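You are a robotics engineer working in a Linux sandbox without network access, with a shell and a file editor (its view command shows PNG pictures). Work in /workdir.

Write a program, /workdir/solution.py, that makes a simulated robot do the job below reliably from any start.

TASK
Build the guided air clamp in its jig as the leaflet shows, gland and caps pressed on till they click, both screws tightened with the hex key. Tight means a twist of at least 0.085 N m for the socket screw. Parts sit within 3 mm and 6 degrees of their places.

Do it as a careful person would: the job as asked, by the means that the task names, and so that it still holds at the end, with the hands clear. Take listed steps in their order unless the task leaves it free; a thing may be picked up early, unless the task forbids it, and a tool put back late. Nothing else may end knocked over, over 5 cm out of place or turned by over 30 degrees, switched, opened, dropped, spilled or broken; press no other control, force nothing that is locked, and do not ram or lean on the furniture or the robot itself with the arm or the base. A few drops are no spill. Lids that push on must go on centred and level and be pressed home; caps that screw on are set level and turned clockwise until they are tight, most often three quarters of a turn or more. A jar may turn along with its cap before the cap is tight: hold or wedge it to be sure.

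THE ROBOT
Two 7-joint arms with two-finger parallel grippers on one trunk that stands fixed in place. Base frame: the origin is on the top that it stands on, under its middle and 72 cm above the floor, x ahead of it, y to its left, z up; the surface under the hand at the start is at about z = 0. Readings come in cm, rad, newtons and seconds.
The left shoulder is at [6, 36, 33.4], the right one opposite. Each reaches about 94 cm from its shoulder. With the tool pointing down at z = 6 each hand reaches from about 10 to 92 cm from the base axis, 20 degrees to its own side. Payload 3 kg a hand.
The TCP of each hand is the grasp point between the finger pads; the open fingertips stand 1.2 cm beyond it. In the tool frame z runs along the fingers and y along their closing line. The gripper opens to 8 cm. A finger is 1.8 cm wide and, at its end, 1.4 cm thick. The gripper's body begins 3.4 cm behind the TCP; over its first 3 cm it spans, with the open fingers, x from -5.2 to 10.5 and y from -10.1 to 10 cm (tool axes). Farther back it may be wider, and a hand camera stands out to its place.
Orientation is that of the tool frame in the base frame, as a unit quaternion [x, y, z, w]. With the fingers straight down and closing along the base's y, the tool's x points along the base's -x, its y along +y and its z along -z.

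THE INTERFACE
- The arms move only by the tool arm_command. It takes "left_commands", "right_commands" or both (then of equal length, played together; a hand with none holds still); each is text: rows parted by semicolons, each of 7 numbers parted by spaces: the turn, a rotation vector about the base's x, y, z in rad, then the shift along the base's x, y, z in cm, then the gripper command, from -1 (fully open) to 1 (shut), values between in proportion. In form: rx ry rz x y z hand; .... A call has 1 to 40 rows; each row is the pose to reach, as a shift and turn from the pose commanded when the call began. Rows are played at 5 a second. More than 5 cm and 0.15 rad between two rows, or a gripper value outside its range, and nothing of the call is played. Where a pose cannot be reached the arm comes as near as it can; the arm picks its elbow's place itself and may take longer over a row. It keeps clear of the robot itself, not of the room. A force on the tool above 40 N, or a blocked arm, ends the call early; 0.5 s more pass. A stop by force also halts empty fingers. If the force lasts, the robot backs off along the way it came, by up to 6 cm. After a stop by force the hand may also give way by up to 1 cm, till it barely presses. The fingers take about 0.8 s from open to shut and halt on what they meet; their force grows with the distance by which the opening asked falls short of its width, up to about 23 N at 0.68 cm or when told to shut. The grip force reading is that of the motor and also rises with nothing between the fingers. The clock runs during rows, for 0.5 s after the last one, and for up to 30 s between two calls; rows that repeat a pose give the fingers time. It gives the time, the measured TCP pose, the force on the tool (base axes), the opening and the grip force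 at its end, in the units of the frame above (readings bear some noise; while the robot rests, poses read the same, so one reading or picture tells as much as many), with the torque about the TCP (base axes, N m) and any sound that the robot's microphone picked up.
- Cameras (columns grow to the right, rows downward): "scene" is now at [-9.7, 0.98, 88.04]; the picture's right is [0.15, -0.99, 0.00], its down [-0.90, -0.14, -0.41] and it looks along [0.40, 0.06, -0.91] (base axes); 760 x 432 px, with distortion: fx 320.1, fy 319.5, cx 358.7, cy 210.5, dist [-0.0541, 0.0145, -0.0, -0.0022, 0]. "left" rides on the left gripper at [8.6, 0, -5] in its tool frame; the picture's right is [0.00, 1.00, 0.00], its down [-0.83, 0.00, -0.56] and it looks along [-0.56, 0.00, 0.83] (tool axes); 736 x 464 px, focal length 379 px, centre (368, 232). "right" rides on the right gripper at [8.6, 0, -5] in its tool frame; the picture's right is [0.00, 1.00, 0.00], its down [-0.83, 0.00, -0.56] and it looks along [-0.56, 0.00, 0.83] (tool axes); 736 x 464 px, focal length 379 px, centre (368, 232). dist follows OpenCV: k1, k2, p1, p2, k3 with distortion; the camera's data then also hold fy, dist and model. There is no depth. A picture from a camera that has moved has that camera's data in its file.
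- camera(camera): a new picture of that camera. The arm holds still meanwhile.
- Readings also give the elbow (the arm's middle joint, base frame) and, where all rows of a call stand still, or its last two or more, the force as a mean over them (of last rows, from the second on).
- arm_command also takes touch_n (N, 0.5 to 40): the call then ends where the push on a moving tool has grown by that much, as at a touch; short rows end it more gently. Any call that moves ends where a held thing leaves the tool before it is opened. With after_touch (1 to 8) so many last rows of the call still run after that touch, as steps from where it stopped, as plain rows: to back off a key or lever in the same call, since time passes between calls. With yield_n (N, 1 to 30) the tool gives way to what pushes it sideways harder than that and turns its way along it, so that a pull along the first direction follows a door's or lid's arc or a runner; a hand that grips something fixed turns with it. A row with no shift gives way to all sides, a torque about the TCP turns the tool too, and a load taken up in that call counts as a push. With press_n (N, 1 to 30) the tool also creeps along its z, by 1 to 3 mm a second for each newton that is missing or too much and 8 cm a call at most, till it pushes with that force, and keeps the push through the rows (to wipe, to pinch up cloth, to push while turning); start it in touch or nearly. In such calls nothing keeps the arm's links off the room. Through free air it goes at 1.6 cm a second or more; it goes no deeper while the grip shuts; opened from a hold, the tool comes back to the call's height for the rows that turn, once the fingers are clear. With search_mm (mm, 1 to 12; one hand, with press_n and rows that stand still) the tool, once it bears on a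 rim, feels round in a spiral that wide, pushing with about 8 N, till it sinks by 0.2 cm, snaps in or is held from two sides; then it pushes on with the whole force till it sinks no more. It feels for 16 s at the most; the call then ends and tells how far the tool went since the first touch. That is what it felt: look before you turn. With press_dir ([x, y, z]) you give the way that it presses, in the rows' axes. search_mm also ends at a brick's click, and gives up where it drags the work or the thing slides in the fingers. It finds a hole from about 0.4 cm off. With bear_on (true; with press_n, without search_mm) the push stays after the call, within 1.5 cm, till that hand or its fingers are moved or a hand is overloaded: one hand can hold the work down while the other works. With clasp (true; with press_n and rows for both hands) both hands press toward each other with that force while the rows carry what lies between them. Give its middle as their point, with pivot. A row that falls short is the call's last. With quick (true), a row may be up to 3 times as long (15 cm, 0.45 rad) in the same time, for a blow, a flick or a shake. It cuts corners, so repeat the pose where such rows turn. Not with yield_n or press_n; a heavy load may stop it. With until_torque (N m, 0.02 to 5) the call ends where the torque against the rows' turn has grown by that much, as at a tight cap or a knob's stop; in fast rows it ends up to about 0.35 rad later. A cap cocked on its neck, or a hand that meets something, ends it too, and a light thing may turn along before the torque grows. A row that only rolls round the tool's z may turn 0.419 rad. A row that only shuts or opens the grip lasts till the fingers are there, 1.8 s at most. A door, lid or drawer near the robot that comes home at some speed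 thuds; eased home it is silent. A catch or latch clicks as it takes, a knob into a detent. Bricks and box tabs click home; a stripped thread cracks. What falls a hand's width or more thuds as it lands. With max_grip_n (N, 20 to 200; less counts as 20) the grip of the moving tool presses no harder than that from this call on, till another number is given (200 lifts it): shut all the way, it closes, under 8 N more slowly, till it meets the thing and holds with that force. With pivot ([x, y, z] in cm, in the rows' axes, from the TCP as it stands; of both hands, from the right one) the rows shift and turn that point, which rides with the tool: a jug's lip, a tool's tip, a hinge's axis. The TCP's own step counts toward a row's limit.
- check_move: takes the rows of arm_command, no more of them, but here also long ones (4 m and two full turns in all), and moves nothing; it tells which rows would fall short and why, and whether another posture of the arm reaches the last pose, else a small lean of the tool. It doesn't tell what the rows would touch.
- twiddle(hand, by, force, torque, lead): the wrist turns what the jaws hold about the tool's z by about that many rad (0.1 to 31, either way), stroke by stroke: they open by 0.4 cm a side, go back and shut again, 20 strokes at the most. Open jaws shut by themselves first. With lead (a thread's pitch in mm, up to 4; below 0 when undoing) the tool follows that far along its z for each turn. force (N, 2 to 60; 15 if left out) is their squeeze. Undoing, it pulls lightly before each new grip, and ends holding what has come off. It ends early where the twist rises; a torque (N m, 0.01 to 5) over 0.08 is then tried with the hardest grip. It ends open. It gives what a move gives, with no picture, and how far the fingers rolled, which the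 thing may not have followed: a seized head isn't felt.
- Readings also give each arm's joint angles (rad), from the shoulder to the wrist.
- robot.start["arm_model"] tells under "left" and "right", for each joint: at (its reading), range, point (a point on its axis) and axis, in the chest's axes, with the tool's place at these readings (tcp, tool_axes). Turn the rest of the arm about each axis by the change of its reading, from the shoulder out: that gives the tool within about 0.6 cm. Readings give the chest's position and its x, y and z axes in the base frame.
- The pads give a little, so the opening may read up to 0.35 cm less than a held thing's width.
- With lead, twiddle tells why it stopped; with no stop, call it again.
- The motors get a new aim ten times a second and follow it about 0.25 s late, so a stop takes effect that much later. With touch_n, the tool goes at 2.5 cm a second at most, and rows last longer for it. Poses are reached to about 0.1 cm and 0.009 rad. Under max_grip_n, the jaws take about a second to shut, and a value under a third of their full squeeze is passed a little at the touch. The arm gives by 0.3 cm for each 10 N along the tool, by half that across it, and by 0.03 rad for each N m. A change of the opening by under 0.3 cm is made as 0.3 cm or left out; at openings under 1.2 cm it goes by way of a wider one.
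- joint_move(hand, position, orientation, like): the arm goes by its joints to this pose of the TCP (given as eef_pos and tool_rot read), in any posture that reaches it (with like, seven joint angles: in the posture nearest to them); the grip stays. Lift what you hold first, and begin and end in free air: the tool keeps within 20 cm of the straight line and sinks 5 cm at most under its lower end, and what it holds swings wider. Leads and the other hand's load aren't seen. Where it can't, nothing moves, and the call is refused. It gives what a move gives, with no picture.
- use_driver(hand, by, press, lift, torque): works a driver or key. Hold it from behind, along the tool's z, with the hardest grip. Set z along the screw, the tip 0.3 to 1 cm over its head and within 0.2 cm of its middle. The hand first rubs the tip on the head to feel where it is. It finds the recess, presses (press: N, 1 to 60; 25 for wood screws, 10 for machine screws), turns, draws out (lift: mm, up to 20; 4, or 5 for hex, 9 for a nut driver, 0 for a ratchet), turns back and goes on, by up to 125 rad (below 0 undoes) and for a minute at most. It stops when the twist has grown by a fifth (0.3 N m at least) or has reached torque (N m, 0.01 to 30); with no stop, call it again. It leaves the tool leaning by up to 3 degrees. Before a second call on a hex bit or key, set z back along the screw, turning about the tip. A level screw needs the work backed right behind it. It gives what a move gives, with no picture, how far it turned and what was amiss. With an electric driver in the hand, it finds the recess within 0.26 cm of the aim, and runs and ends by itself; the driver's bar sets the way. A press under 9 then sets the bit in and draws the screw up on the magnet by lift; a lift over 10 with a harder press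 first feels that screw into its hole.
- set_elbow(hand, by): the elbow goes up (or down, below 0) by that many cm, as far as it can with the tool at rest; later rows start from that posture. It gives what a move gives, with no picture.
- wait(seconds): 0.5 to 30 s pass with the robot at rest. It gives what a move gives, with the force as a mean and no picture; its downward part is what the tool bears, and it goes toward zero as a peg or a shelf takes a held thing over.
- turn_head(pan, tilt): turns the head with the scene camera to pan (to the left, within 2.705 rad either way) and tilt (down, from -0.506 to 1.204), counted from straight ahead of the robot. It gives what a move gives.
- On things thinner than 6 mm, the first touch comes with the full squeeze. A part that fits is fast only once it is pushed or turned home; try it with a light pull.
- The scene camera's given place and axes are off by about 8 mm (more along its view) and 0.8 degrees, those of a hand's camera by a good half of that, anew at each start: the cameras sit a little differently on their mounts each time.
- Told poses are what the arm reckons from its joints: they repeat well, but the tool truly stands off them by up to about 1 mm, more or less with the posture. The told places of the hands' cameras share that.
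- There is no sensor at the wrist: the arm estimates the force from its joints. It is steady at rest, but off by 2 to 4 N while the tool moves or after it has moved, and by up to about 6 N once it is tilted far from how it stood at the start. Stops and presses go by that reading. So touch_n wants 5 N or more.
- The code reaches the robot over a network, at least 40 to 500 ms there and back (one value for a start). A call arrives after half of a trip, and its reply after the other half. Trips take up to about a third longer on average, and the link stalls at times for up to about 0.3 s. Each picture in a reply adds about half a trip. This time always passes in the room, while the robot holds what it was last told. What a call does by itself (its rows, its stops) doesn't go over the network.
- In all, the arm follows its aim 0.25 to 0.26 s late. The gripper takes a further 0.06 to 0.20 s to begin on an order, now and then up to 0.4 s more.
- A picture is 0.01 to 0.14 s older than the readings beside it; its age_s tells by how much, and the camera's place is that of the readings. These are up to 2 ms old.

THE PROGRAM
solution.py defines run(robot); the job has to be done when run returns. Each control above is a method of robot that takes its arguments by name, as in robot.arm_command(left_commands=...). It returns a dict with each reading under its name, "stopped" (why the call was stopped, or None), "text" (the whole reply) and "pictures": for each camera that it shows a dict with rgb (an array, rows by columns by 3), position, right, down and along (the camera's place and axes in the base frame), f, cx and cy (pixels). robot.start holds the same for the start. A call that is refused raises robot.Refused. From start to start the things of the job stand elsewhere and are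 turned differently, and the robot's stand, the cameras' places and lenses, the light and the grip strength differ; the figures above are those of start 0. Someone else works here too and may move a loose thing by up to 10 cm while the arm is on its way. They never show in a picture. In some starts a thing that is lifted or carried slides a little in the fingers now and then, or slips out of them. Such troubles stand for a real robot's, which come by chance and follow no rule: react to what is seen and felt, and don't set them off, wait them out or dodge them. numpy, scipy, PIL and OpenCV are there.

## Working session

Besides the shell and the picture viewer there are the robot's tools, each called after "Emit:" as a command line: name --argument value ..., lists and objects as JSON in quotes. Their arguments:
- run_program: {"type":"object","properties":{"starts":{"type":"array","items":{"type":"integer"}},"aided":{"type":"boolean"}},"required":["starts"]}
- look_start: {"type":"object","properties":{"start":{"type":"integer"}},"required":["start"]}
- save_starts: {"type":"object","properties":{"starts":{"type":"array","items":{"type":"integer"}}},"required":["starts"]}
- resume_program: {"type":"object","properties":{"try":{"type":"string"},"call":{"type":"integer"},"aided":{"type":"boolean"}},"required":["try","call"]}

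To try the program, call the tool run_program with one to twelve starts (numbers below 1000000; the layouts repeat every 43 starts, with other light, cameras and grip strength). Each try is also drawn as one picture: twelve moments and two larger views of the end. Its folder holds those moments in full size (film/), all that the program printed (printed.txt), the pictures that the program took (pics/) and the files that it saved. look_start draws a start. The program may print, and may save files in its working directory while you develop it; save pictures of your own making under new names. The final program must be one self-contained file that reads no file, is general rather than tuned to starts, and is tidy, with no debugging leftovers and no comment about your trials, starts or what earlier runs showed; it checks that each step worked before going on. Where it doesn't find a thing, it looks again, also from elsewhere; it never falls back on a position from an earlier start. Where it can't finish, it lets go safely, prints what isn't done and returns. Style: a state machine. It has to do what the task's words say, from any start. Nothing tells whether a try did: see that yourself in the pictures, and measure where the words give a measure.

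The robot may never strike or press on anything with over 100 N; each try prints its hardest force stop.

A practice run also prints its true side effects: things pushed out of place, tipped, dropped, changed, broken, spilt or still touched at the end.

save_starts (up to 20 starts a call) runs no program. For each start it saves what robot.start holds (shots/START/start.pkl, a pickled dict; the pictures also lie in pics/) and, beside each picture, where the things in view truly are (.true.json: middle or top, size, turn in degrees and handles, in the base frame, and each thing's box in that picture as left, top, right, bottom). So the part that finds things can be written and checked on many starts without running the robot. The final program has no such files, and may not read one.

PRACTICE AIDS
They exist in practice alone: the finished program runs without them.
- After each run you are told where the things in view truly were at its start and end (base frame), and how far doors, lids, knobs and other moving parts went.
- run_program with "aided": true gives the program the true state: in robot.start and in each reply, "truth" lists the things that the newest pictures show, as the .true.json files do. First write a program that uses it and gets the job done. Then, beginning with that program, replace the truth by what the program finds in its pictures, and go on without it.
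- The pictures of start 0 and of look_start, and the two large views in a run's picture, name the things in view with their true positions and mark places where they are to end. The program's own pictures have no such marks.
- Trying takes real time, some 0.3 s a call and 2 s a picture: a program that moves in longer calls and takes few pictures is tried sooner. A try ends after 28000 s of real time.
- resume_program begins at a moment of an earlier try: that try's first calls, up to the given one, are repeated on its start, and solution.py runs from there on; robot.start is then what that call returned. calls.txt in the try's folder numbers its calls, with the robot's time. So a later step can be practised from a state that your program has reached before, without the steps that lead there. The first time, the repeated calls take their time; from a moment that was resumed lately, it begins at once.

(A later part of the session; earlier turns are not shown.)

View /workdir/v/a.png

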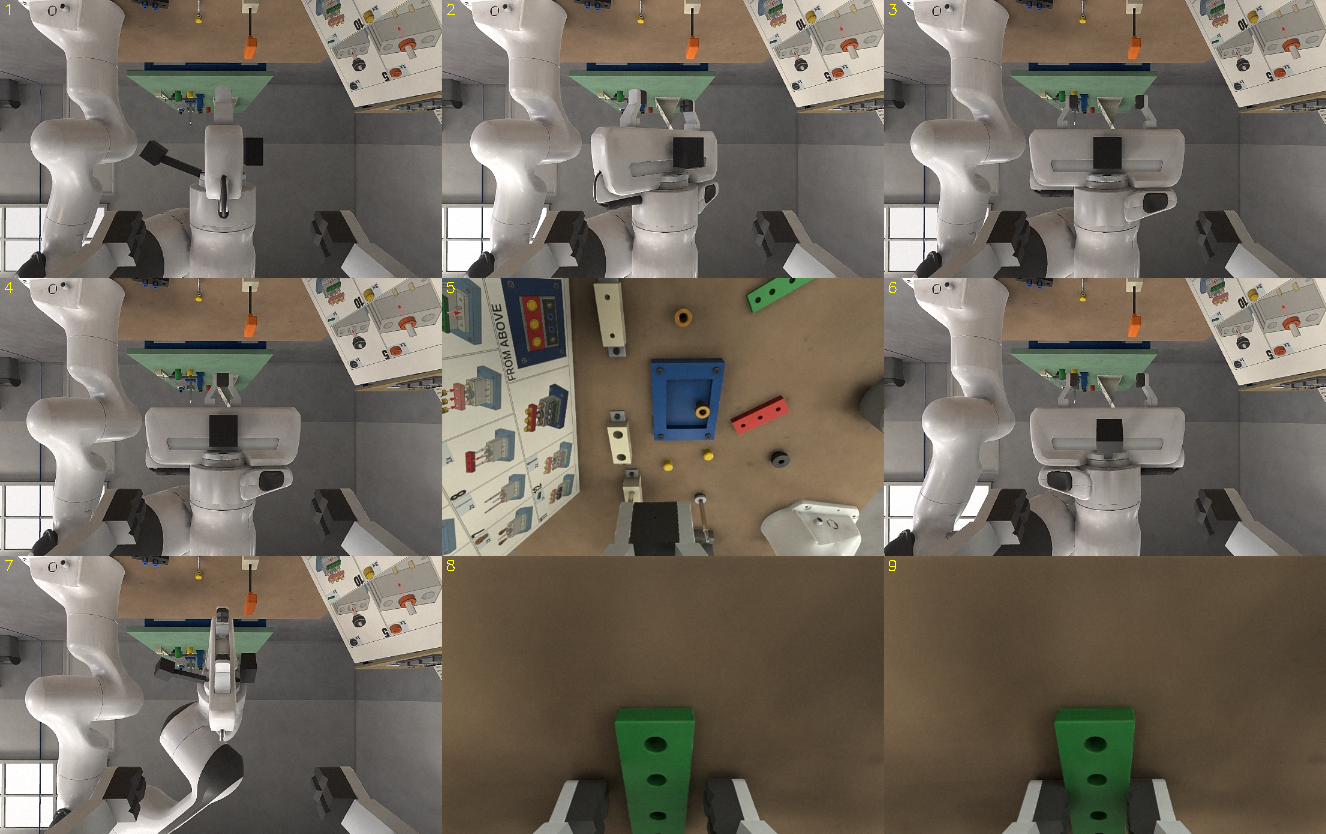

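```bash
cd /workdir && ls && wc -l src/*.py && cat src/a_geom.py src/b_shape.py src/c_view.py
```

```text
cal10.pkl
cal2.pkl
e1.py
e2.py
e3.py
km.py
layouts.py
lib0.py
meas.py
mk.py
mock.py
mont.py
pics
plantest.py
runs
shots
solution.py
src
start0
state3.pkl
states.pkl
t.py
t2.py
v
   65 src/a_geom.py
   97 src/b_shape.py
  119 src/c_view.py
   45 src/d_parts.py
   63 src/e_kin.py
   71 src/f_room.py
  112 src/g_plan.py
   78 src/h_arm.py
  145 src/x_exp.py
   40 src/x_test_arm.py
  835 total
import cv2
import numpy as np
from scipy import ndimage
from scipy.spatial.transform import Rotation

UP = np.array([0.0, 0.0, 1.0])
SIDES = ("left", "right")


# ---------------------------------------------------------------- geometry

def turn(vector):
    """Rotation matrix of a rotation vector."""
    return Rotation.from_rotvec(vector).as_matrix()


def turn_vector(matrix):
    return Rotation.from_matrix(matrix).as_rotvec()


def frame(position=(0, 0, 0), rotation=None):
    """Homogeneous 4 x 4 pose."""
    pose = np.eye(4)
    pose[:3, 3] = position
    if rotation is not None:
        pose[:3, :3] = rotation
    return pose


def upright(x, y, z=0.0, yaw=0.0):
    return frame((x, y, z), turn(UP * yaw))


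def inverse(pose):
    return frame(-pose[:3, :3].T @ pose[:3, 3], pose[:3, :3].T)


def apply(pose, points):
    return np.asarray(points, float) @ pose[:3, :3].T + pose[:3, 3]


def shifted(pose, shift):
    return frame(pose[:3, 3] + shift, pose[:3, :3])


def raised(pose, height):
    return shifted(pose, UP * height)


def yaw_of(pose):
    return np.arctan2(pose[1, 0], pose[0, 0])


def wrap(angle, period=2 * np.pi):
    return (angle + period / 2) % period - period / 2


def unit(vectors):
    return vectors / np.maximum(np.linalg.norm(vectors, axis=-1, keepdims=True), 1e-9)


def tool_axes(yaw, tilt):
    """Tool pointing down with a level closing line; a positive tilt lifts the camera's side."""
    return turn(UP * yaw) @ turn([0, tilt, 0]) @ np.diag([-1.0, 1.0, -1.0])


# ------------------------------------------------------------------ shapes

def box(x, y, length, width, foot, top):
    """A solid is (is round, centre, half sizes)."""
    return False, np.array([x, y, (foot + top) / 2]), np.array([length, width, top - foot]) / 2


def disc(x, y, diameter, foot, top):
    return (True,) + box(x, y, diameter, diameter, foot, top)[1:]


def circle(x, y, diameter, z):
    """An edge is (points, tangents)."""
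    angles = np.linspace(0, 2 * np.pi, 32, endpoint=False)
    spokes = np.c_[np.cos(angles), np.sin(angles), 0 * angles]
    return spokes * diameter / 2 + (x, y, z), np.cross(UP, spokes)


def line(start, end):
    start, end = np.array(start, float), np.array(end, float)
    count = int(np.clip(round(np.linalg.norm(end - start) * 3.1), 3, 16))
    points = start + (np.arange(count)[:, None] + 0.5) / count * (end - start)
    return points, np.tile(unit(end - start), (count, 1))


def rectangle(x, y, length, width, z):
    corners = [(x + i * length / 2, y + j * width / 2, z) for i, j in ((1, 1), (-1, 1), (-1, -1), (1, -1))]
    return [line(corners[i - 1], corners[i]) for i in range(4)]


def solid_edges(solid):
    is_round, (x, y, z), (a, b, c) = solid
    if is_round:
        return [circle(x, y, 2 * a, z + c), circle(x, y, 2 * a, z - c)]
    posts = [line((x + i * a, y + j * b, z - c), (x + i * a, y + j * b, z + c)) for i in (-1, 1) for j in (-1, 1)]
    return rectangle(x, y, 2 * a, 2 * b, z + c) + rectangle(x, y, 2 * a, 2 * b, z - c) + posts


def solid_corners(solid):
    is_round, centre, half = solid
    if is_round:
        return np.vstack([points[::2] for points, _ in solid_edges(solid)])
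    return centre + half * np.array([(i, j, k) for i in (-1, 1) for j in (-1, 1) for k in (-1, 1)])


def hidden(points, eye, solids):
    """Which points one of the solids hides from the eye."""
    rays = eye - points
    rays = np.where(np.abs(rays) < 1e-6, 1e-6, rays)
    result = np.zeros(len(points), bool)
    for is_round, centre, half in solids:
        start, half = points - centre, half - 0.02
        first, second = (-half - start) / rays, (half - start) / rays
        enter, leave = np.minimum(first, second).max(1), np.maximum(first, second).min(1)
        if is_round:
            square = (rays[:, :2] ** 2).sum(1)
            middle = -(start[:, :2] * rays[:, :2]).sum(1) / square
            spread = middle ** 2 - ((start[:, :2] ** 2).sum(1) - half[0] ** 2) / square
            root = np.sign(spread) * np.sqrt(np.abs(spread))
            enter, leave = np.maximum(enter, middle - root), np.minimum(leave, middle + root)
        result |= np.maximum(enter, 0) < np.minimum(leave, 1)
    return result


class Shape:
    """Boxes and upright cylinders, with the edges that a picture shows of them."""

    def __init__(self, solids, marks=(), plain=()):
        self.solids = list(solids) + list(plain)
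        self.rounds = [solid for solid in solids if solid[0]]
        self.edges = [edge for solid in solids for edge in solid_edges(solid)] + list(marks)
        self.corners = [solid_corners(solid) for solid in self.solids]
        self.height = max(centre[2] + half[2] for _, centre, half in self.solids)
        self.radius = max(np.hypot(*corners[:, :2].T).max() for corners in self.corners)

    def outline(self, eye):
        """Points and tangents of all edges, with the cylinders' flanks as seen from the eye."""
        edges = list(self.edges)
        for _, centre, half in self.rounds:
            away = eye[:2] - centre[:2]
            spread = np.arccos(min(1, half[0] / max(np.linalg.norm(away), 1e-6)))
            for angle in np.arctan2(away[1], away[0]) + np.array([-spread, spread]):
                middle = centre + half[0] * np.array([np.cos(angle), np.sin(angle), 0])
                edges.append(line(middle - UP * half[2], middle + UP * half[2]))
        return np.vstack([edge[0] for edge in edges]), np.vstack([edge[1] for edge in edges])


def finger_solids(opening):
    solids = []
    for sign in (-1, 1):
        inner = sign * opening / 2
        solids += [box(0, inner + sign * 0.68, 1.85, 1.4, -0.7, 1.2),
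                   box(0, inner + sign * 1.25, 2.1, 1.4, -1.6, -0.6),
                   box(0, inner + sign * 1.7, 2.2, 1.5, -3.4, -1.6)]
    return solids


# ---------------------------------------------------------------- pictures

class View:
    """A hand camera's picture with the poses of camera and tool."""

    def __init__(self, picture, mount, opening):
        self.rgb = np.asarray(picture["rgb"], np.float32)
        self.smooth = cv2.GaussianBlur(self.rgb, (0, 0), 0.8)
        self.size = np.array(self.rgb.shape[1::-1])
        self.focal = picture["f"]
        self.centre = np.array([picture["cx"], picture["cy"]]) - 0.5
        axes = turn(turn_vector(np.array([picture[key] for key in ("right", "down", "along")], float).T))
        self.told = frame(picture["position"], axes)
        self.pose = self.told @ mount
        self.tool = self.told @ inverse(CAMERA)
        self.opening = opening
        self.screens = []

    def project(self, points, pose=None):
        local = apply(inverse(self.pose if pose is None else pose), points)
        return local[..., :2] / np.maximum(local[..., 2:], 0.5) * self.focal + self.centre

    def on_level(self, pixels, z):
        """Where the rays of the pixels meet a height."""
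        flat = (np.asarray(pixels, float) - self.centre) / self.focal
        rays = np.concatenate([flat, np.ones_like(flat[..., :1])], -1) @ self.pose[:3, :3].T
        return self.pose[:3, 3] + rays * (z - self.pose[2, 3]) / np.minimum(rays[..., 2:], -0.02)

    def inside(self, pixels, border=3):
        return ((pixels > border) & (pixels < self.size - 1 - border)).all(-1)

    def covered(self, points):
        """Which points lie behind the fingers or behind other known things."""
        fingers = [(False, centre, half + 0.06) for _, centre, half in finger_solids(self.opening)]
        result = np.zeros(len(points), bool)
        for solids, pose in [(fingers, self.tool)] + self.screens:
            back = inverse(pose)
            result |= hidden(apply(back, points), apply(back, self.pose[:3, 3]), solids)
        return result

    def contrast(self, pixels, normals, offsets):
        """Relative colour step across each normal, at each offset along it."""
        spots = pixels[:, None] + normals[:, None] * offsets[:, None]
        before, after = (cv2.remap(self.smooth, (spots + normals[:, None] * side).astype(np.float32), None,
                                   cv2.INTER_LINEAR, borderMode=cv2.BORDER_REPLICATE) for side in (-0.8, 0.8))
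        level = (before + after).mean((1, 2))[:, None] / 2
        return np.linalg.norm(after - before, axis=2) / (level + 30)


def trace(view, shape, pose, camera=None, visibility=True):
    """Pixels of a shape's edges; with visibility also their normals and which of them show."""
    camera = view.pose if camera is None else camera
    eye = apply(inverse(pose), camera[:3, 3])
    points, tangents = shape.outline(eye)
    world = apply(pose, points)
    pixels = view.project(world, camera)
    if not visibility:
        return pixels
    along = view.project(apply(pose, points + 0.01 * tangents), camera) - pixels
    shown = view.inside(pixels) & ~hidden(points, eye, shape.solids) & ~view.covered(world)
    shown &= np.linalg.norm(along, axis=1) > 0.03
    return pixels, unit(along[:, ::-1] * (1, -1)), shown


def edge_offsets(view, pixels, normals, reach):
    """Offset to the best edge near each pixel, and how distinct that edge is (0 to 1)."""
    offsets = np.arange(-reach - 1, reach + 1.01, 0.5)
    steps = view.contrast(pixels, normals, offsets)
    middle = steps[:, 1:-1]
    peaks = (middle >= steps[:, :-2]) & (middle > steps[:, 2:])
    merit = peaks * np.sqrt(middle) * np.exp(-0.7 * (offsets[1:-1] / reach) ** 2)
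    rows, best = np.arange(len(pixels)), merit.argmax(1) + 1
    low, top, high = steps[rows, best - 1], steps[rows, best], steps[rows, best + 1]
    fine = np.clip(0.25 * (high - low) / np.maximum(2 * top - low - high, 1e-6), -0.3, 0.3)
    return offsets[best] + fine, np.clip((top - 0.04) / 0.12, 0, 1) * peaks[rows, best - 1]


def align(scene, spread, reaches=(4, 3, 2, 1.5, 1.5)):
    """Fits parameters so that edges fall on the pictures' edges.

    scene(parameters) lists (view, shape, pose, camera pose); spread is each parameter's
    expected size. Returns the parameters, the share of edge points found and their number."""
    spread = np.asarray(spread, float)
    values = np.zeros(len(spread))
    share, count = 0.0, 0
    for reach in reaches:
        items = scene(values)
        nudged = [scene(values + step) for step in np.diag(spread * 1e-3)]
        slopes, offsets, weights = [], [], []
        for index, item in enumerate(items):
            pixels, normals, shown = trace(*item)
            if not shown.any():
                continue
            offset, weight = edge_offsets(item[0], pixels[shown], normals[shown], reach)
            moves = np.array([trace(*other[index], visibility=False) - pixels for other in nudged])
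            slopes.append((moves * normals).sum(2).T[shown] * 1e3)
            offsets.append(offset)
            weights.append(weight)
        if not slopes:
            return values, 0.0, 0
        slopes, offsets, weights = np.vstack(slopes), np.concatenate(offsets), np.concatenate(weights)
        step, rest = np.zeros(len(spread)), offsets
        for scale in (reach, reach / 2, reach / 3):
            trust = weights / (1 + (rest / scale) ** 2) ** 2 / 2
            step = np.linalg.solve(slopes.T @ (slopes * trust[:, None]) + np.eye(len(spread)),
                                   slopes.T @ (trust * offsets) - values / spread)
            rest = offsets - slopes @ step
        values = values + step * spread
        share, count = float(np.mean((weights > 0.2) & (np.abs(rest) < 1.3))), len(rest)
    return values, share, count


def nudge(pose, change, about=(0, 0, 0)):
    """The pose after a shift and a turn (six numbers, base axes) about one of its points."""
    point = apply(pose, about)
    rotation = turn(change[3:6])
    return frame(point + change[:3] - rotation @ point, rotation) @ pose
```

```bash
cd /workdir && cat src/d_parts.py src/e_kin.py src/f_room.py
```

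```text
# ------------------------------------------------------------------- parts
# Sizes are in cm. A part's frame has its origin under its middle and x along its length.

CAMERA = frame((8.62, 0, -5.01), turn(turn_vector([[0, -0.8269, -0.5624], [1, 0, 0], [0, -0.5624, 0.8269]])))


def holes(places, y, diameter, z):
    return [circle(x, y, diameter, z) for x in places]


def rack(length, width, height, places, bore):
    feet = [box(side * (length / 2 + 1), 0, 2, 2.36, 0, 0.4) for side in (-1, 1)]
    return Shape([box(0, 0, length, width, 0, height)] + feet, holes(places, 0, bore, height))


SHAPES = {
    "jig": Shape([disc(i * 5.91, j * 4, 0.97, 1.97, 2.35) for i in (-1, 1) for j in (-1, 1)],
                 rectangle(0, 0, 13.93, 10.33, 1.97) + rectangle(0, -0.3, 9.01, 6.79, 1.97),
                 [box(i * 5.75, 0, 2.45, 10.35, 0, 1.97) for i in (-1, 1)]
                 + [box(0, 4.14, 13.95, 2.07, 0, 1.97), box(0, -4.44, 13.95, 1.47, 0, 1.97), box(0, 0, 13.95, 10.35, 0, 0.8)]),
    "body": Shape([box(0, 1.3, 8.8, 4, 0, 6), box(0, -2, 8.8, 2.6, 0, 2.1)]
                  + [disc(x, -2, 0.57, 2.1, 2.95) for x in (-1.2, 1.2)],
                  holes([0], 1.3, 2.48, 6) + holes([-3, 3], 1.3, 1.58, 6) + holes([-3, 3], -2, 0.68, 2.1)),
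    "piston": Shape([disc(0, 0, 2.42, 0, 1.3), disc(0, 0, 1, 1.3, 8.2), disc(0, 0, 0.68, 8.2, 10.4)]),
    "ring": Shape([disc(0, 0, 2.3, 0, 0.95)], holes([0], 0, 1.1, 0.95)),
    "gland": Shape([disc(0, 0, 3.3, 0.9, 1.8), disc(0, 0, 2.4, 0, 0.9)], holes([0], 0, 1.16, 1.8)),
    "bush": Shape([disc(0, 0, 2.13, 1.6, 2.5), disc(0, 0, 1.48, 0, 1.6)], holes([0], 0, 1.2, 2.5)),
    "rod": Shape([disc(0, 0, 1, 0, 8.2), disc(0, 0, 0.68, 8.2, 10.4)]),
    "plate": Shape([box(0, 0, 8.8, 3, 0, 1.2)], holes([-3, 0, 3], 0, 0.82, 1.2)),
    "cap": Shape([disc(0, 0, 1.8, 0, 1.27)], holes([0], 0, 1.44, 1.5), [disc(0, 0, 1.4, 1.27, 1.5)]),
    "seal": Shape([box(0, 0, 7.97, 2.36, 0, 0.66)], holes([-3, -1.2, 1.2, 3], 0, 0.7, 0.66)),
    "block": Shape([box(0, 0, 8, 2.4, 0, 1.8)] + [disc(x, 0, 1.25, 1.8, 3) for x in (-1.1, 1.1)],
                   holes([-3, 3], 0, 0.7, 1.8)),
    "screw": Shape([disc(0, 0, 1, 3.2, 3.8), disc(0, 0, 0.58, 0, 3.2)]),
    "key": Shape([box(0, 0, 6.32, 1.92, 12.3, 14.05), disc(0, 0, 0.48, 0, 12.3)]),
    "rod rack": rack(9.58, 3.18, 2.98, [-3, 3], 1.2),
    "bush rack": rack(8.38, 3.18, 2.3, [-2.6, 2.6], 1.69),
    "screw rack": rack(7.18, 2.78, 2.18, [-2.2, 2.2], 0.6),
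    "key holder": rack(3.58, 3.18, 4.98, [0], 0.6),
    "leaflet": Shape([], [], [box(0, 0, 42.5, 20 - 19.3 * step / 8, 0, 26.6 * (step + 1) / 8) for step in range(8)]),
    "mast": Shape([], [], [disc(0, 0, 12, 0, 6), box(1, 0, 14.4, 9, 0, 12), box(-5, 0, 13, 8, 0, 90)]),
    "arm base": Shape([], [], [disc(0, 0, 20.4, 0, 45), box(-4.5, 0, 18, 23, 0, 4)]),
}

# -------------------------------------------------------------- kinematics

class Chain:
    """Forward and inverse kinematics of one arm, for many postures at once."""

    def __init__(self, model, chest):
        self.zero = np.array(model["at"], float)
        self.low, self.high = np.array(model["range"], float).T
        self.low[3] = 0.5  # short of the stretched elbow
        self.points = apply(chest, model["point"])
        self.axes = unit(np.array(model["axis"], float) @ chest[:3, :3].T)
        self.tool = chest @ frame(model["tcp"], np.array(model["tool_axes"], float).T)
        self.base = self.points[0]
        self.mirror = np.sign(self.axes[0, 2])

    def forward(self, joints):
        """Tool poses (n, 4, 4), points on the joints (n, 7, 3) and their axes (n, 7, 3)."""
        joints = np.atleast_2d(joints)
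        pose = np.tile(np.eye(4), (len(joints), 1, 1))
        points, axes = [], []
        for point, axis, angle in zip(self.points, self.axes, (joints - self.zero).T):
            points.append(pose[:, :3, :3] @ point + pose[:, :3, 3])
            axes.append(pose[:, :3, :3] @ axis)
            step = np.tile(np.eye(4), (len(joints), 1, 1))
            step[:, :3, :3] = turn(angle[:, None] * axis)
            step[:, :3, 3] = point - step[:, :3, :3] @ point
            pose = pose @ step
        return pose @ self.tool, np.stack(points, 1), np.stack(axes, 1)

    def seed(self, poses):
        """Elbow-up postures that point toward the poses."""
        wrist = poses[:, :3, 3] - 20.7 * poses[:, :3, 2] - self.base
        bearing = np.arctan2(wrist[:, 1], wrist[:, 0])
        joints = np.tile([0.0, 0.2, 0.0, 2.3, 0.0, 0.9, 0.0], (len(poses), 1))
        joints[:, 0] = self.mirror * bearing
        yaw = np.arctan2(-poses[:, 0, 1], poses[:, 1, 1])
        middle = (self.low[6] + self.high[6]) / 2
        joints[:, 6] = middle + wrap(self.mirror * (bearing - yaw) - middle)
        return np.clip(joints, self.low + 0.1, self.high - 0.1)

    def solve(self, poses, start=None, rounds=45):
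        """Postures for the poses and their margin to the joints' ends (negative: not reached)."""
        poses = np.asarray(poses)
        joints = self.seed(poses) if start is None else np.array(np.broadcast_to(start, (len(poses), 7)))
        for left in range(rounds, -1, -1):
            tool, points, axes = self.forward(joints)
            error = np.c_[(poses[:, :3, 3] - tool[:, :3, 3]) / 30,
                          turn_vector(poses[:, :3, :3] @ tool[:, :3, :3].transpose(0, 2, 1))]
            if left == 0:
                break
            jacobian = np.concatenate([np.cross(axes, tool[:, None, :3, 3] - points) / 30, axes], 2)
            forward = jacobian.transpose(0, 2, 1)
            back = jacobian @ np.linalg.inv(forward @ jacobian + 2e-3 * np.eye(6))
            wish = np.maximum(self.low + 0.35 - joints, 0) - np.maximum(joints - self.high + 0.35, 0)
            wish[:, 2] -= 0.25 * joints[:, 2]
            wish *= 0.6 * (left > 5)
            step = wish + (back @ (error - (forward @ wish[..., None])[..., 0])[..., None])[..., 0]
            step /= np.maximum(1, np.abs(step).max(1, keepdims=True) / 0.35)
            joints = np.clip(joints + step, self.low, self.high)
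        margin = np.minimum(joints - self.low, self.high - joints).min(1)
        return joints, np.where(np.linalg.norm(error, axis=1) < 0.004, margin, -1.0)



# --------------------------------------------------------- room and grasps

class Thing:
    def __init__(self, kind, pose):
        self.kind, self.pose, self.shape = kind, pose, SHAPES[kind]
        self.fitted = False

    @property
    def middle(self):
        return apply(self.pose, UP * self.shape.height / 2)

    def distance(self, points):
        """Distance of points from the thing; the space under an upright thing counts as part of it."""
        local = apply(inverse(self.pose), points)
        result = np.full(len(points), np.inf)
        for is_round, centre, half in self.shape.solids:
            gaps = np.abs(local - centre) - half
            if self.pose[2, 2] > 0.9:
                gaps[:, 2] = local[:, 2] - centre[2] - half[2]
            if is_round:
                gaps = np.c_[np.hypot(*(local - centre)[:, :2].T) - half[0], gaps[:, 2]]
            result = np.minimum(result, np.linalg.norm(np.maximum(gaps, 0), axis=1) + np.minimum(gaps.max(1), 0))
        return result


def clearance(balls, things, reach=1.0):
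    """Least gap, up to reach, between each set of balls (n, m, 4) and the things."""
    flat = balls.reshape(-1, 4)
    gaps = np.full(len(flat), float(reach))
    low, high = flat[:, :3] - flat[:, 3:] - reach, flat[:, :3] + flat[:, 3:] + reach
    for thing in things:
        corners = apply(thing.pose, np.vstack(thing.shape.corners))
        (left, front, _), (right, back, top) = corners.min(0), corners.max(0)
        near = np.flatnonzero(low[:, 2] < top)
        near = near[(low[near, 0] < right) & (high[near, 0] > left) & (low[near, 1] < back) & (high[near, 1] > front)]
        if len(near):
            gaps[near] = np.minimum(gaps[near], thing.distance(flat[near, :3]) - flat[near, 3])
    return gaps.reshape(balls.shape[:2]).min(1, initial=reach)


def cover(solids, spacing, radius):
    """Balls (x, y, z, radius) on the surfaces of the solids' boxes."""
    points = []
    for _, centre, half in solids:
        grid = np.stack(np.meshgrid(*[np.linspace(-1, 1, int(np.ceil(2 * size / spacing)) + 1) for size in half]), -1)
        points.append(centre + half * grid[np.abs(grid).max(-1) == 1])
    points = np.vstack(points)
    return np.c_[points, np.full(len(points), radius)]


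def carried(poses, balls):
    """Balls that ride with each of the poses."""
    centres = balls[:, :3] @ poses[:, :3, :3].transpose(0, 2, 1) + poses[:, None, :3, 3]
    return np.concatenate([centres, np.broadcast_to(balls[:, 3:], centres.shape[:2] + (1,))], 2)


HAND = np.vstack([cover([box(0, 0, 4, 20.4, -8, -3.4), box(-4, 0, 2.4, 3.2, -7.9, -4.5),
                         box(8.8, 0, 3.6, 2.6, -8, -4.85), box(5, 0, 4, 2, -10, -7)], 1.2, 0.45),
                  [(0, y, -9.5, 3.2) for y in np.linspace(-8, 8, 7)]])


def link_balls(chain, joints):
    """Balls round the wrist and the forearm in each posture."""
    tools, points, axes = chain.forward(joints)
    wrist = carried(tools, np.array([(0, 0, -15, 6), (0, -4, -13, 5), (0, 0, -21, 7)]))
    elbow, bend, across = points[:, 3], points[:, 5], axes[:, 5]
    centres = [bend, bend + 6 * across, bend - 6 * across] + [bend + (elbow - bend) * k for k in (0.25, 0.5, 0.75)]
    radii = np.broadcast_to(np.array([7.5, 7, 7, 10.5, 10, 9])[:, None], (len(tools), 6, 1))
    return np.concatenate([wrist, np.concatenate([np.stack(centres, 1), radii], 2)], 1)
```

```bash
cd /workdir && cat src/g_plan.py src/h_arm.py
```

```text
class Site:
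    """A place to hold a part: the middle of two opposite faces, their distance, the heights that
    they span and the height for the fingertips. Faces across x are marked as lengthwise."""

    def __init__(self, width, foot, top, tip, y=0.0, lengthwise=False, shifts=(0, -0.4, 0.4), tilts=range(-20, 61, 10)):
        self.width, self.foot, self.top, self.tip, self.y = width, foot, top, tip, y
        self.bearing = np.pi / 2 if lengthwise else 0.0
        self.shifts, self.tilts = shifts, np.radians(tilts)


SITES = {
    "body": [Site(4, 3.2, 6, 3.7, y=1.3, shifts=(0, -1.2, 1.2))],
    "piston": [Site(1, 1.3, 8.2, 6.4)],
    "ring": [Site(2.3, 0, 0.95, 0.12)],
    "gland": [Site(3.3, 0.9, 1.8, 1.02)],
    "bush": [Site(2.13, 1.6, 2.5, 1.72)],
    "rod": [Site(1, 0, 8.2, 6.5)],
    "plate": [Site(3, 0, 1.2, 0.15, shifts=(0, -1.5, 1.5))],
    "cap": [Site(1.8, 0, 1.27, 0.18)],
    "seal": [Site(7.97, 0, 0.66, 0.1, lengthwise=True, shifts=(0, -0.4, 0.4, -0.8)), Site(2.36, 0, 0.66, 0.1, shifts=(0, -1.5, 1.5))],
    "block": [Site(3.45, 1.8, 3, 1.92, lengthwise=True), Site(2.4, 0, 1.8, 0.4, shifts=(0, -1.5, 1.5))],
    "screw": [Site(1, 3.2, 3.8, 2.75)],
    "key": [Site(1.92, 12.3, 14.05, 12.25, shifts=(0,), tilts=(0,))],
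}
FOLDS = {"body": 1, "plate": 2, "seal": 2, "block": 2, "key": 2}
ROUND = 24
HOVER = 18.0


class Grip:
    """The tool's pose in a part's frame."""

    def __init__(self, site, tool, cost, play=0.9):
        self.site, self.tool, self.cost = site, tool, cost
        self.width = site.width
        self.opening = min(8.0, site.width + play)


def grips_on(thing):
    grips = []
    for site in SITES[thing.kind]:
        for yaw in (site.bearing, site.bearing + np.pi)[:1 + (thing.kind == "body")]:
            for tilt in site.tilts:
                axes = tool_axes(yaw, tilt)
                height = site.tip + 1.2 * np.cos(tilt) + 0.9 * abs(np.sin(tilt))
                for shift in site.shifts:
                    tool = frame((shift * np.cos(yaw), site.y + shift * np.sin(yaw), height), axes)
                    line_ = apply(inverse(tool), [(0, site.y, z) for z in np.linspace(site.foot, site.top, 25)])
                    on_pad = (np.abs(line_[:, 0]) < 0.9) & (np.abs(line_[:, 2] - 0.28) < 0.92)
                    held = on_pad.mean() * (site.top - site.foot)
                    if held > 0.45 or abs(shift) > 1:
                        grips.append(Grip(site, tool, 1.2 * abs(shift) + abs(tilt - 0.4)))
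    return grips


class Stance:
    """One way for an arm to have a part, at a given pose of the part, in a grip."""

    def __init__(self, arm, grip, part, joints, above, cost):
        self.arm, self.grip, self.part, self.joints, self.above, self.cost = arm, grip, part, joints, above, cost
        self.tool = part @ grip.tool


def hover_over(tool, grip):
    """The tool raised till the hand and the part are clear of everything but the leaflet."""
    return raised(tool, max(6.0, HOVER + max(2.5, grip.tool[2, 3]) - tool[2, 3]))


def stances(arms, thing, pose, grips, others):
    """All ways, sorted by cost, to reach straight down to a part at the pose."""
    folds = FOLDS.get(thing.kind, ROUND)
    parts = np.array([pose @ upright(0, 0, 0, 2 * np.pi * k / folds) for k in range(folds)])
    free = []
    for grip in grips:
        tools = parts @ grip.tool
        hand = carried(tools, HAND)
        fingers = carried(tools, cover(finger_solids(grip.opening), 0.5, 0.05))
        gaps = np.minimum(clearance(hand, others + [Thing(thing.kind, pose)]), (hand[..., 2] - hand[..., 3]).min(1))
        gaps[clearance(fingers, others, 0.1) <= 0] = 0
        gaps[gaps > 0] = np.minimum(gaps[gaps > 0], clearance(fingers[gaps > 0] + (0, 0, 0.5, 0), others))
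        free += [(grip, part, gap) for part, gap in zip(parts, gaps) if gap > 0]
    found = []
    for arm in arms if free else ():
        tools = np.array([part @ grip.tool for grip, part, _ in free])
        joints, margins = arm.chain.solve(tools)
        good = np.flatnonzero(margins > 0.08)
        if not len(good):
            continue
        hovers = [hover_over(tools[i], free[i][0]) for i in good]
        above, upper = arm.chain.solve(hovers, joints[good], 15)
        room = clearance(link_balls(arm.chain, joints[good]), others, 3.0)
        raised_links = link_balls(arm.chain, above)
        shoulder = np.linalg.norm(raised_links[..., :3] - arm.chain.base * (1, -1, 1), axis=2) - raised_links[..., 3]
        room = np.minimum(room, shoulder.min(1) - 11.5)
        for i, posture, margin, space in zip(good, above, np.minimum(upper, margins[good]), room):
            grip, part, gap = free[i]
            if margin > 0.08 and space > 0:
                cost = 3 * max(0, 1 - gap / 0.6) ** 2 + 3 * max(0, 1 - margin / 0.5) ** 2 + (1 - space / 3) ** 2
                found.append(Stance(arm, grip, part, joints[i], posture, cost))
    return sorted(found, key=lambda stance: stance.cost)


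def best_pair(picks, places):
    """The cheapest pick and place with the same arm and grip."""
    groups = {}
    for place in places:
        groups.setdefault((place.arm, place.grip), []).append(place)
    pairs = [(pick.cost + place.cost + pick.grip.cost + 0.15 * np.abs(pick.above - place.above).max(), pick, place)
             for pick in picks for place in groups.get((pick.arm, pick.grip), [])[:8]]
    return min(pairs, key=lambda pair: pair[0], default=None)


# ------------------------------------------------------------------ motion

class Trouble(Exception):
    """A step cannot go on as planned."""


def between(start, goal, shares):
    spin = turn_vector(goal[:3, :3] @ start[:3, :3].T)
    return [frame(start[:3, 3] + share * (goal[:3, 3] - start[:3, 3]), turn(share * spin) @ start[:3, :3])
            for share in shares]


class Arm:
    def __init__(self, robot, side):
        self.robot, self.side = robot, side
        self.sign = 1 if side == "left" else -1
        start = robot.start
        self.chain = Chain(start["arm_model"][side], frame(start["chest position"], np.array(start["chest axes"]).T))
        self.mount = np.eye(4)
        self.width = 8.0
        self.read(start)
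        self.aim = self.pose

    def read(self, reply):
        self.pose = frame(reply[self.side + "_eef_pos"], Rotation.from_quat(reply[self.side + "_tool_rot"]).as_matrix())
        self.joints = np.array(reply[self.side + "_joint angles"])
        self.opening = reply[self.side + "_gripper_width"]
        self.force = np.array(reply[self.side + "_force"])
        self.stopped, self.text = reply["stopped"], reply["text"]

    def play(self, poses, **options):
        """Moves through the poses; tells whether the move ran to its end."""
        rows = [np.r_[turn_vector(pose[:3, :3] @ self.aim[:3, :3].T), pose[:3, 3] - self.aim[:3, 3], 1 - self.width / 4]
                for pose in poses]
        text = ";".join(" ".join("%.4f" % value for value in row) for row in rows)
        self.read(self.robot.arm_command(**{self.side + "_commands": text}, **options))
        arrived = not self.stopped and np.linalg.norm(self.pose[:3, 3] - poses[-1][:3, 3]) < 0.45
        self.aim = poses[-1] if arrived and "press_n" not in options else self.pose
        return arrived

    def move(self, goal, step=3.0, **options):
        """A straight move that starts and ends gently."""
        spin = np.linalg.norm(turn_vector(goal[:3, :3] @ self.aim[:3, :3].T))
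        count = int(np.clip(np.ceil(1.5 * max(np.linalg.norm(goal[:3, 3] - self.aim[:3, 3]) / step, spin / 0.12)), 1, 39))
        shares = np.arange(1, count + 1) / count
        return self.play(between(self.aim, goal, shares ** 2 * (3 - 2 * shares)) + [goal], **options)

    def feel(self, goal, touch=6.0, step=0.12):
        """A slow straight move that ends at a touch."""
        count = int(np.clip(np.ceil(np.linalg.norm(goal[:3, 3] - self.aim[:3, 3]) / step), 1, 40))
        return self.play(between(self.aim, goal, np.arange(1, count + 1) / count), touch_n=touch)

    def grip(self, width, **options):
        self.width = float(np.clip(width, 0, 8))
        self.play([self.aim] * 3, **options)

    def swing(self, pose, joints):
        self.read(self.robot.joint_move(hand=self.side, position=pose[:3, 3].tolist(), like=joints.tolist(),
                                        orientation=Rotation.from_matrix(pose[:3, :3]).as_quat().tolist()))
        self.aim = self.pose if self.stopped else pose

    def glide(self, pose, joints):
        """Follows the straight line in joint space, in pieces that are nearly straight for the tool too."""
        for pieces in (1, 2, 3, 4):
            path = np.linspace(self.joints, joints, 8 * pieces + 1)
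            tools = self.chain.forward(path)[0]
            tracks = [tools[8 * k:8 * k + 9, :3, 3] for k in range(pieces)]
            if all(np.linalg.norm(track - np.linspace(track[0], track[-1], 9), axis=1).max() < 16
                   and track[:, 2].min() > track[::8, 2].min() - 4 for track in tracks):
                break
        for k in range(8, 8 * pieces, 8):
            self.swing(tools[k], path[k])
        self.swing(pose, joints)

    def look(self):
        return View(self.robot.camera(camera=self.side)["pictures"][self.side], self.mount, self.opening)
```

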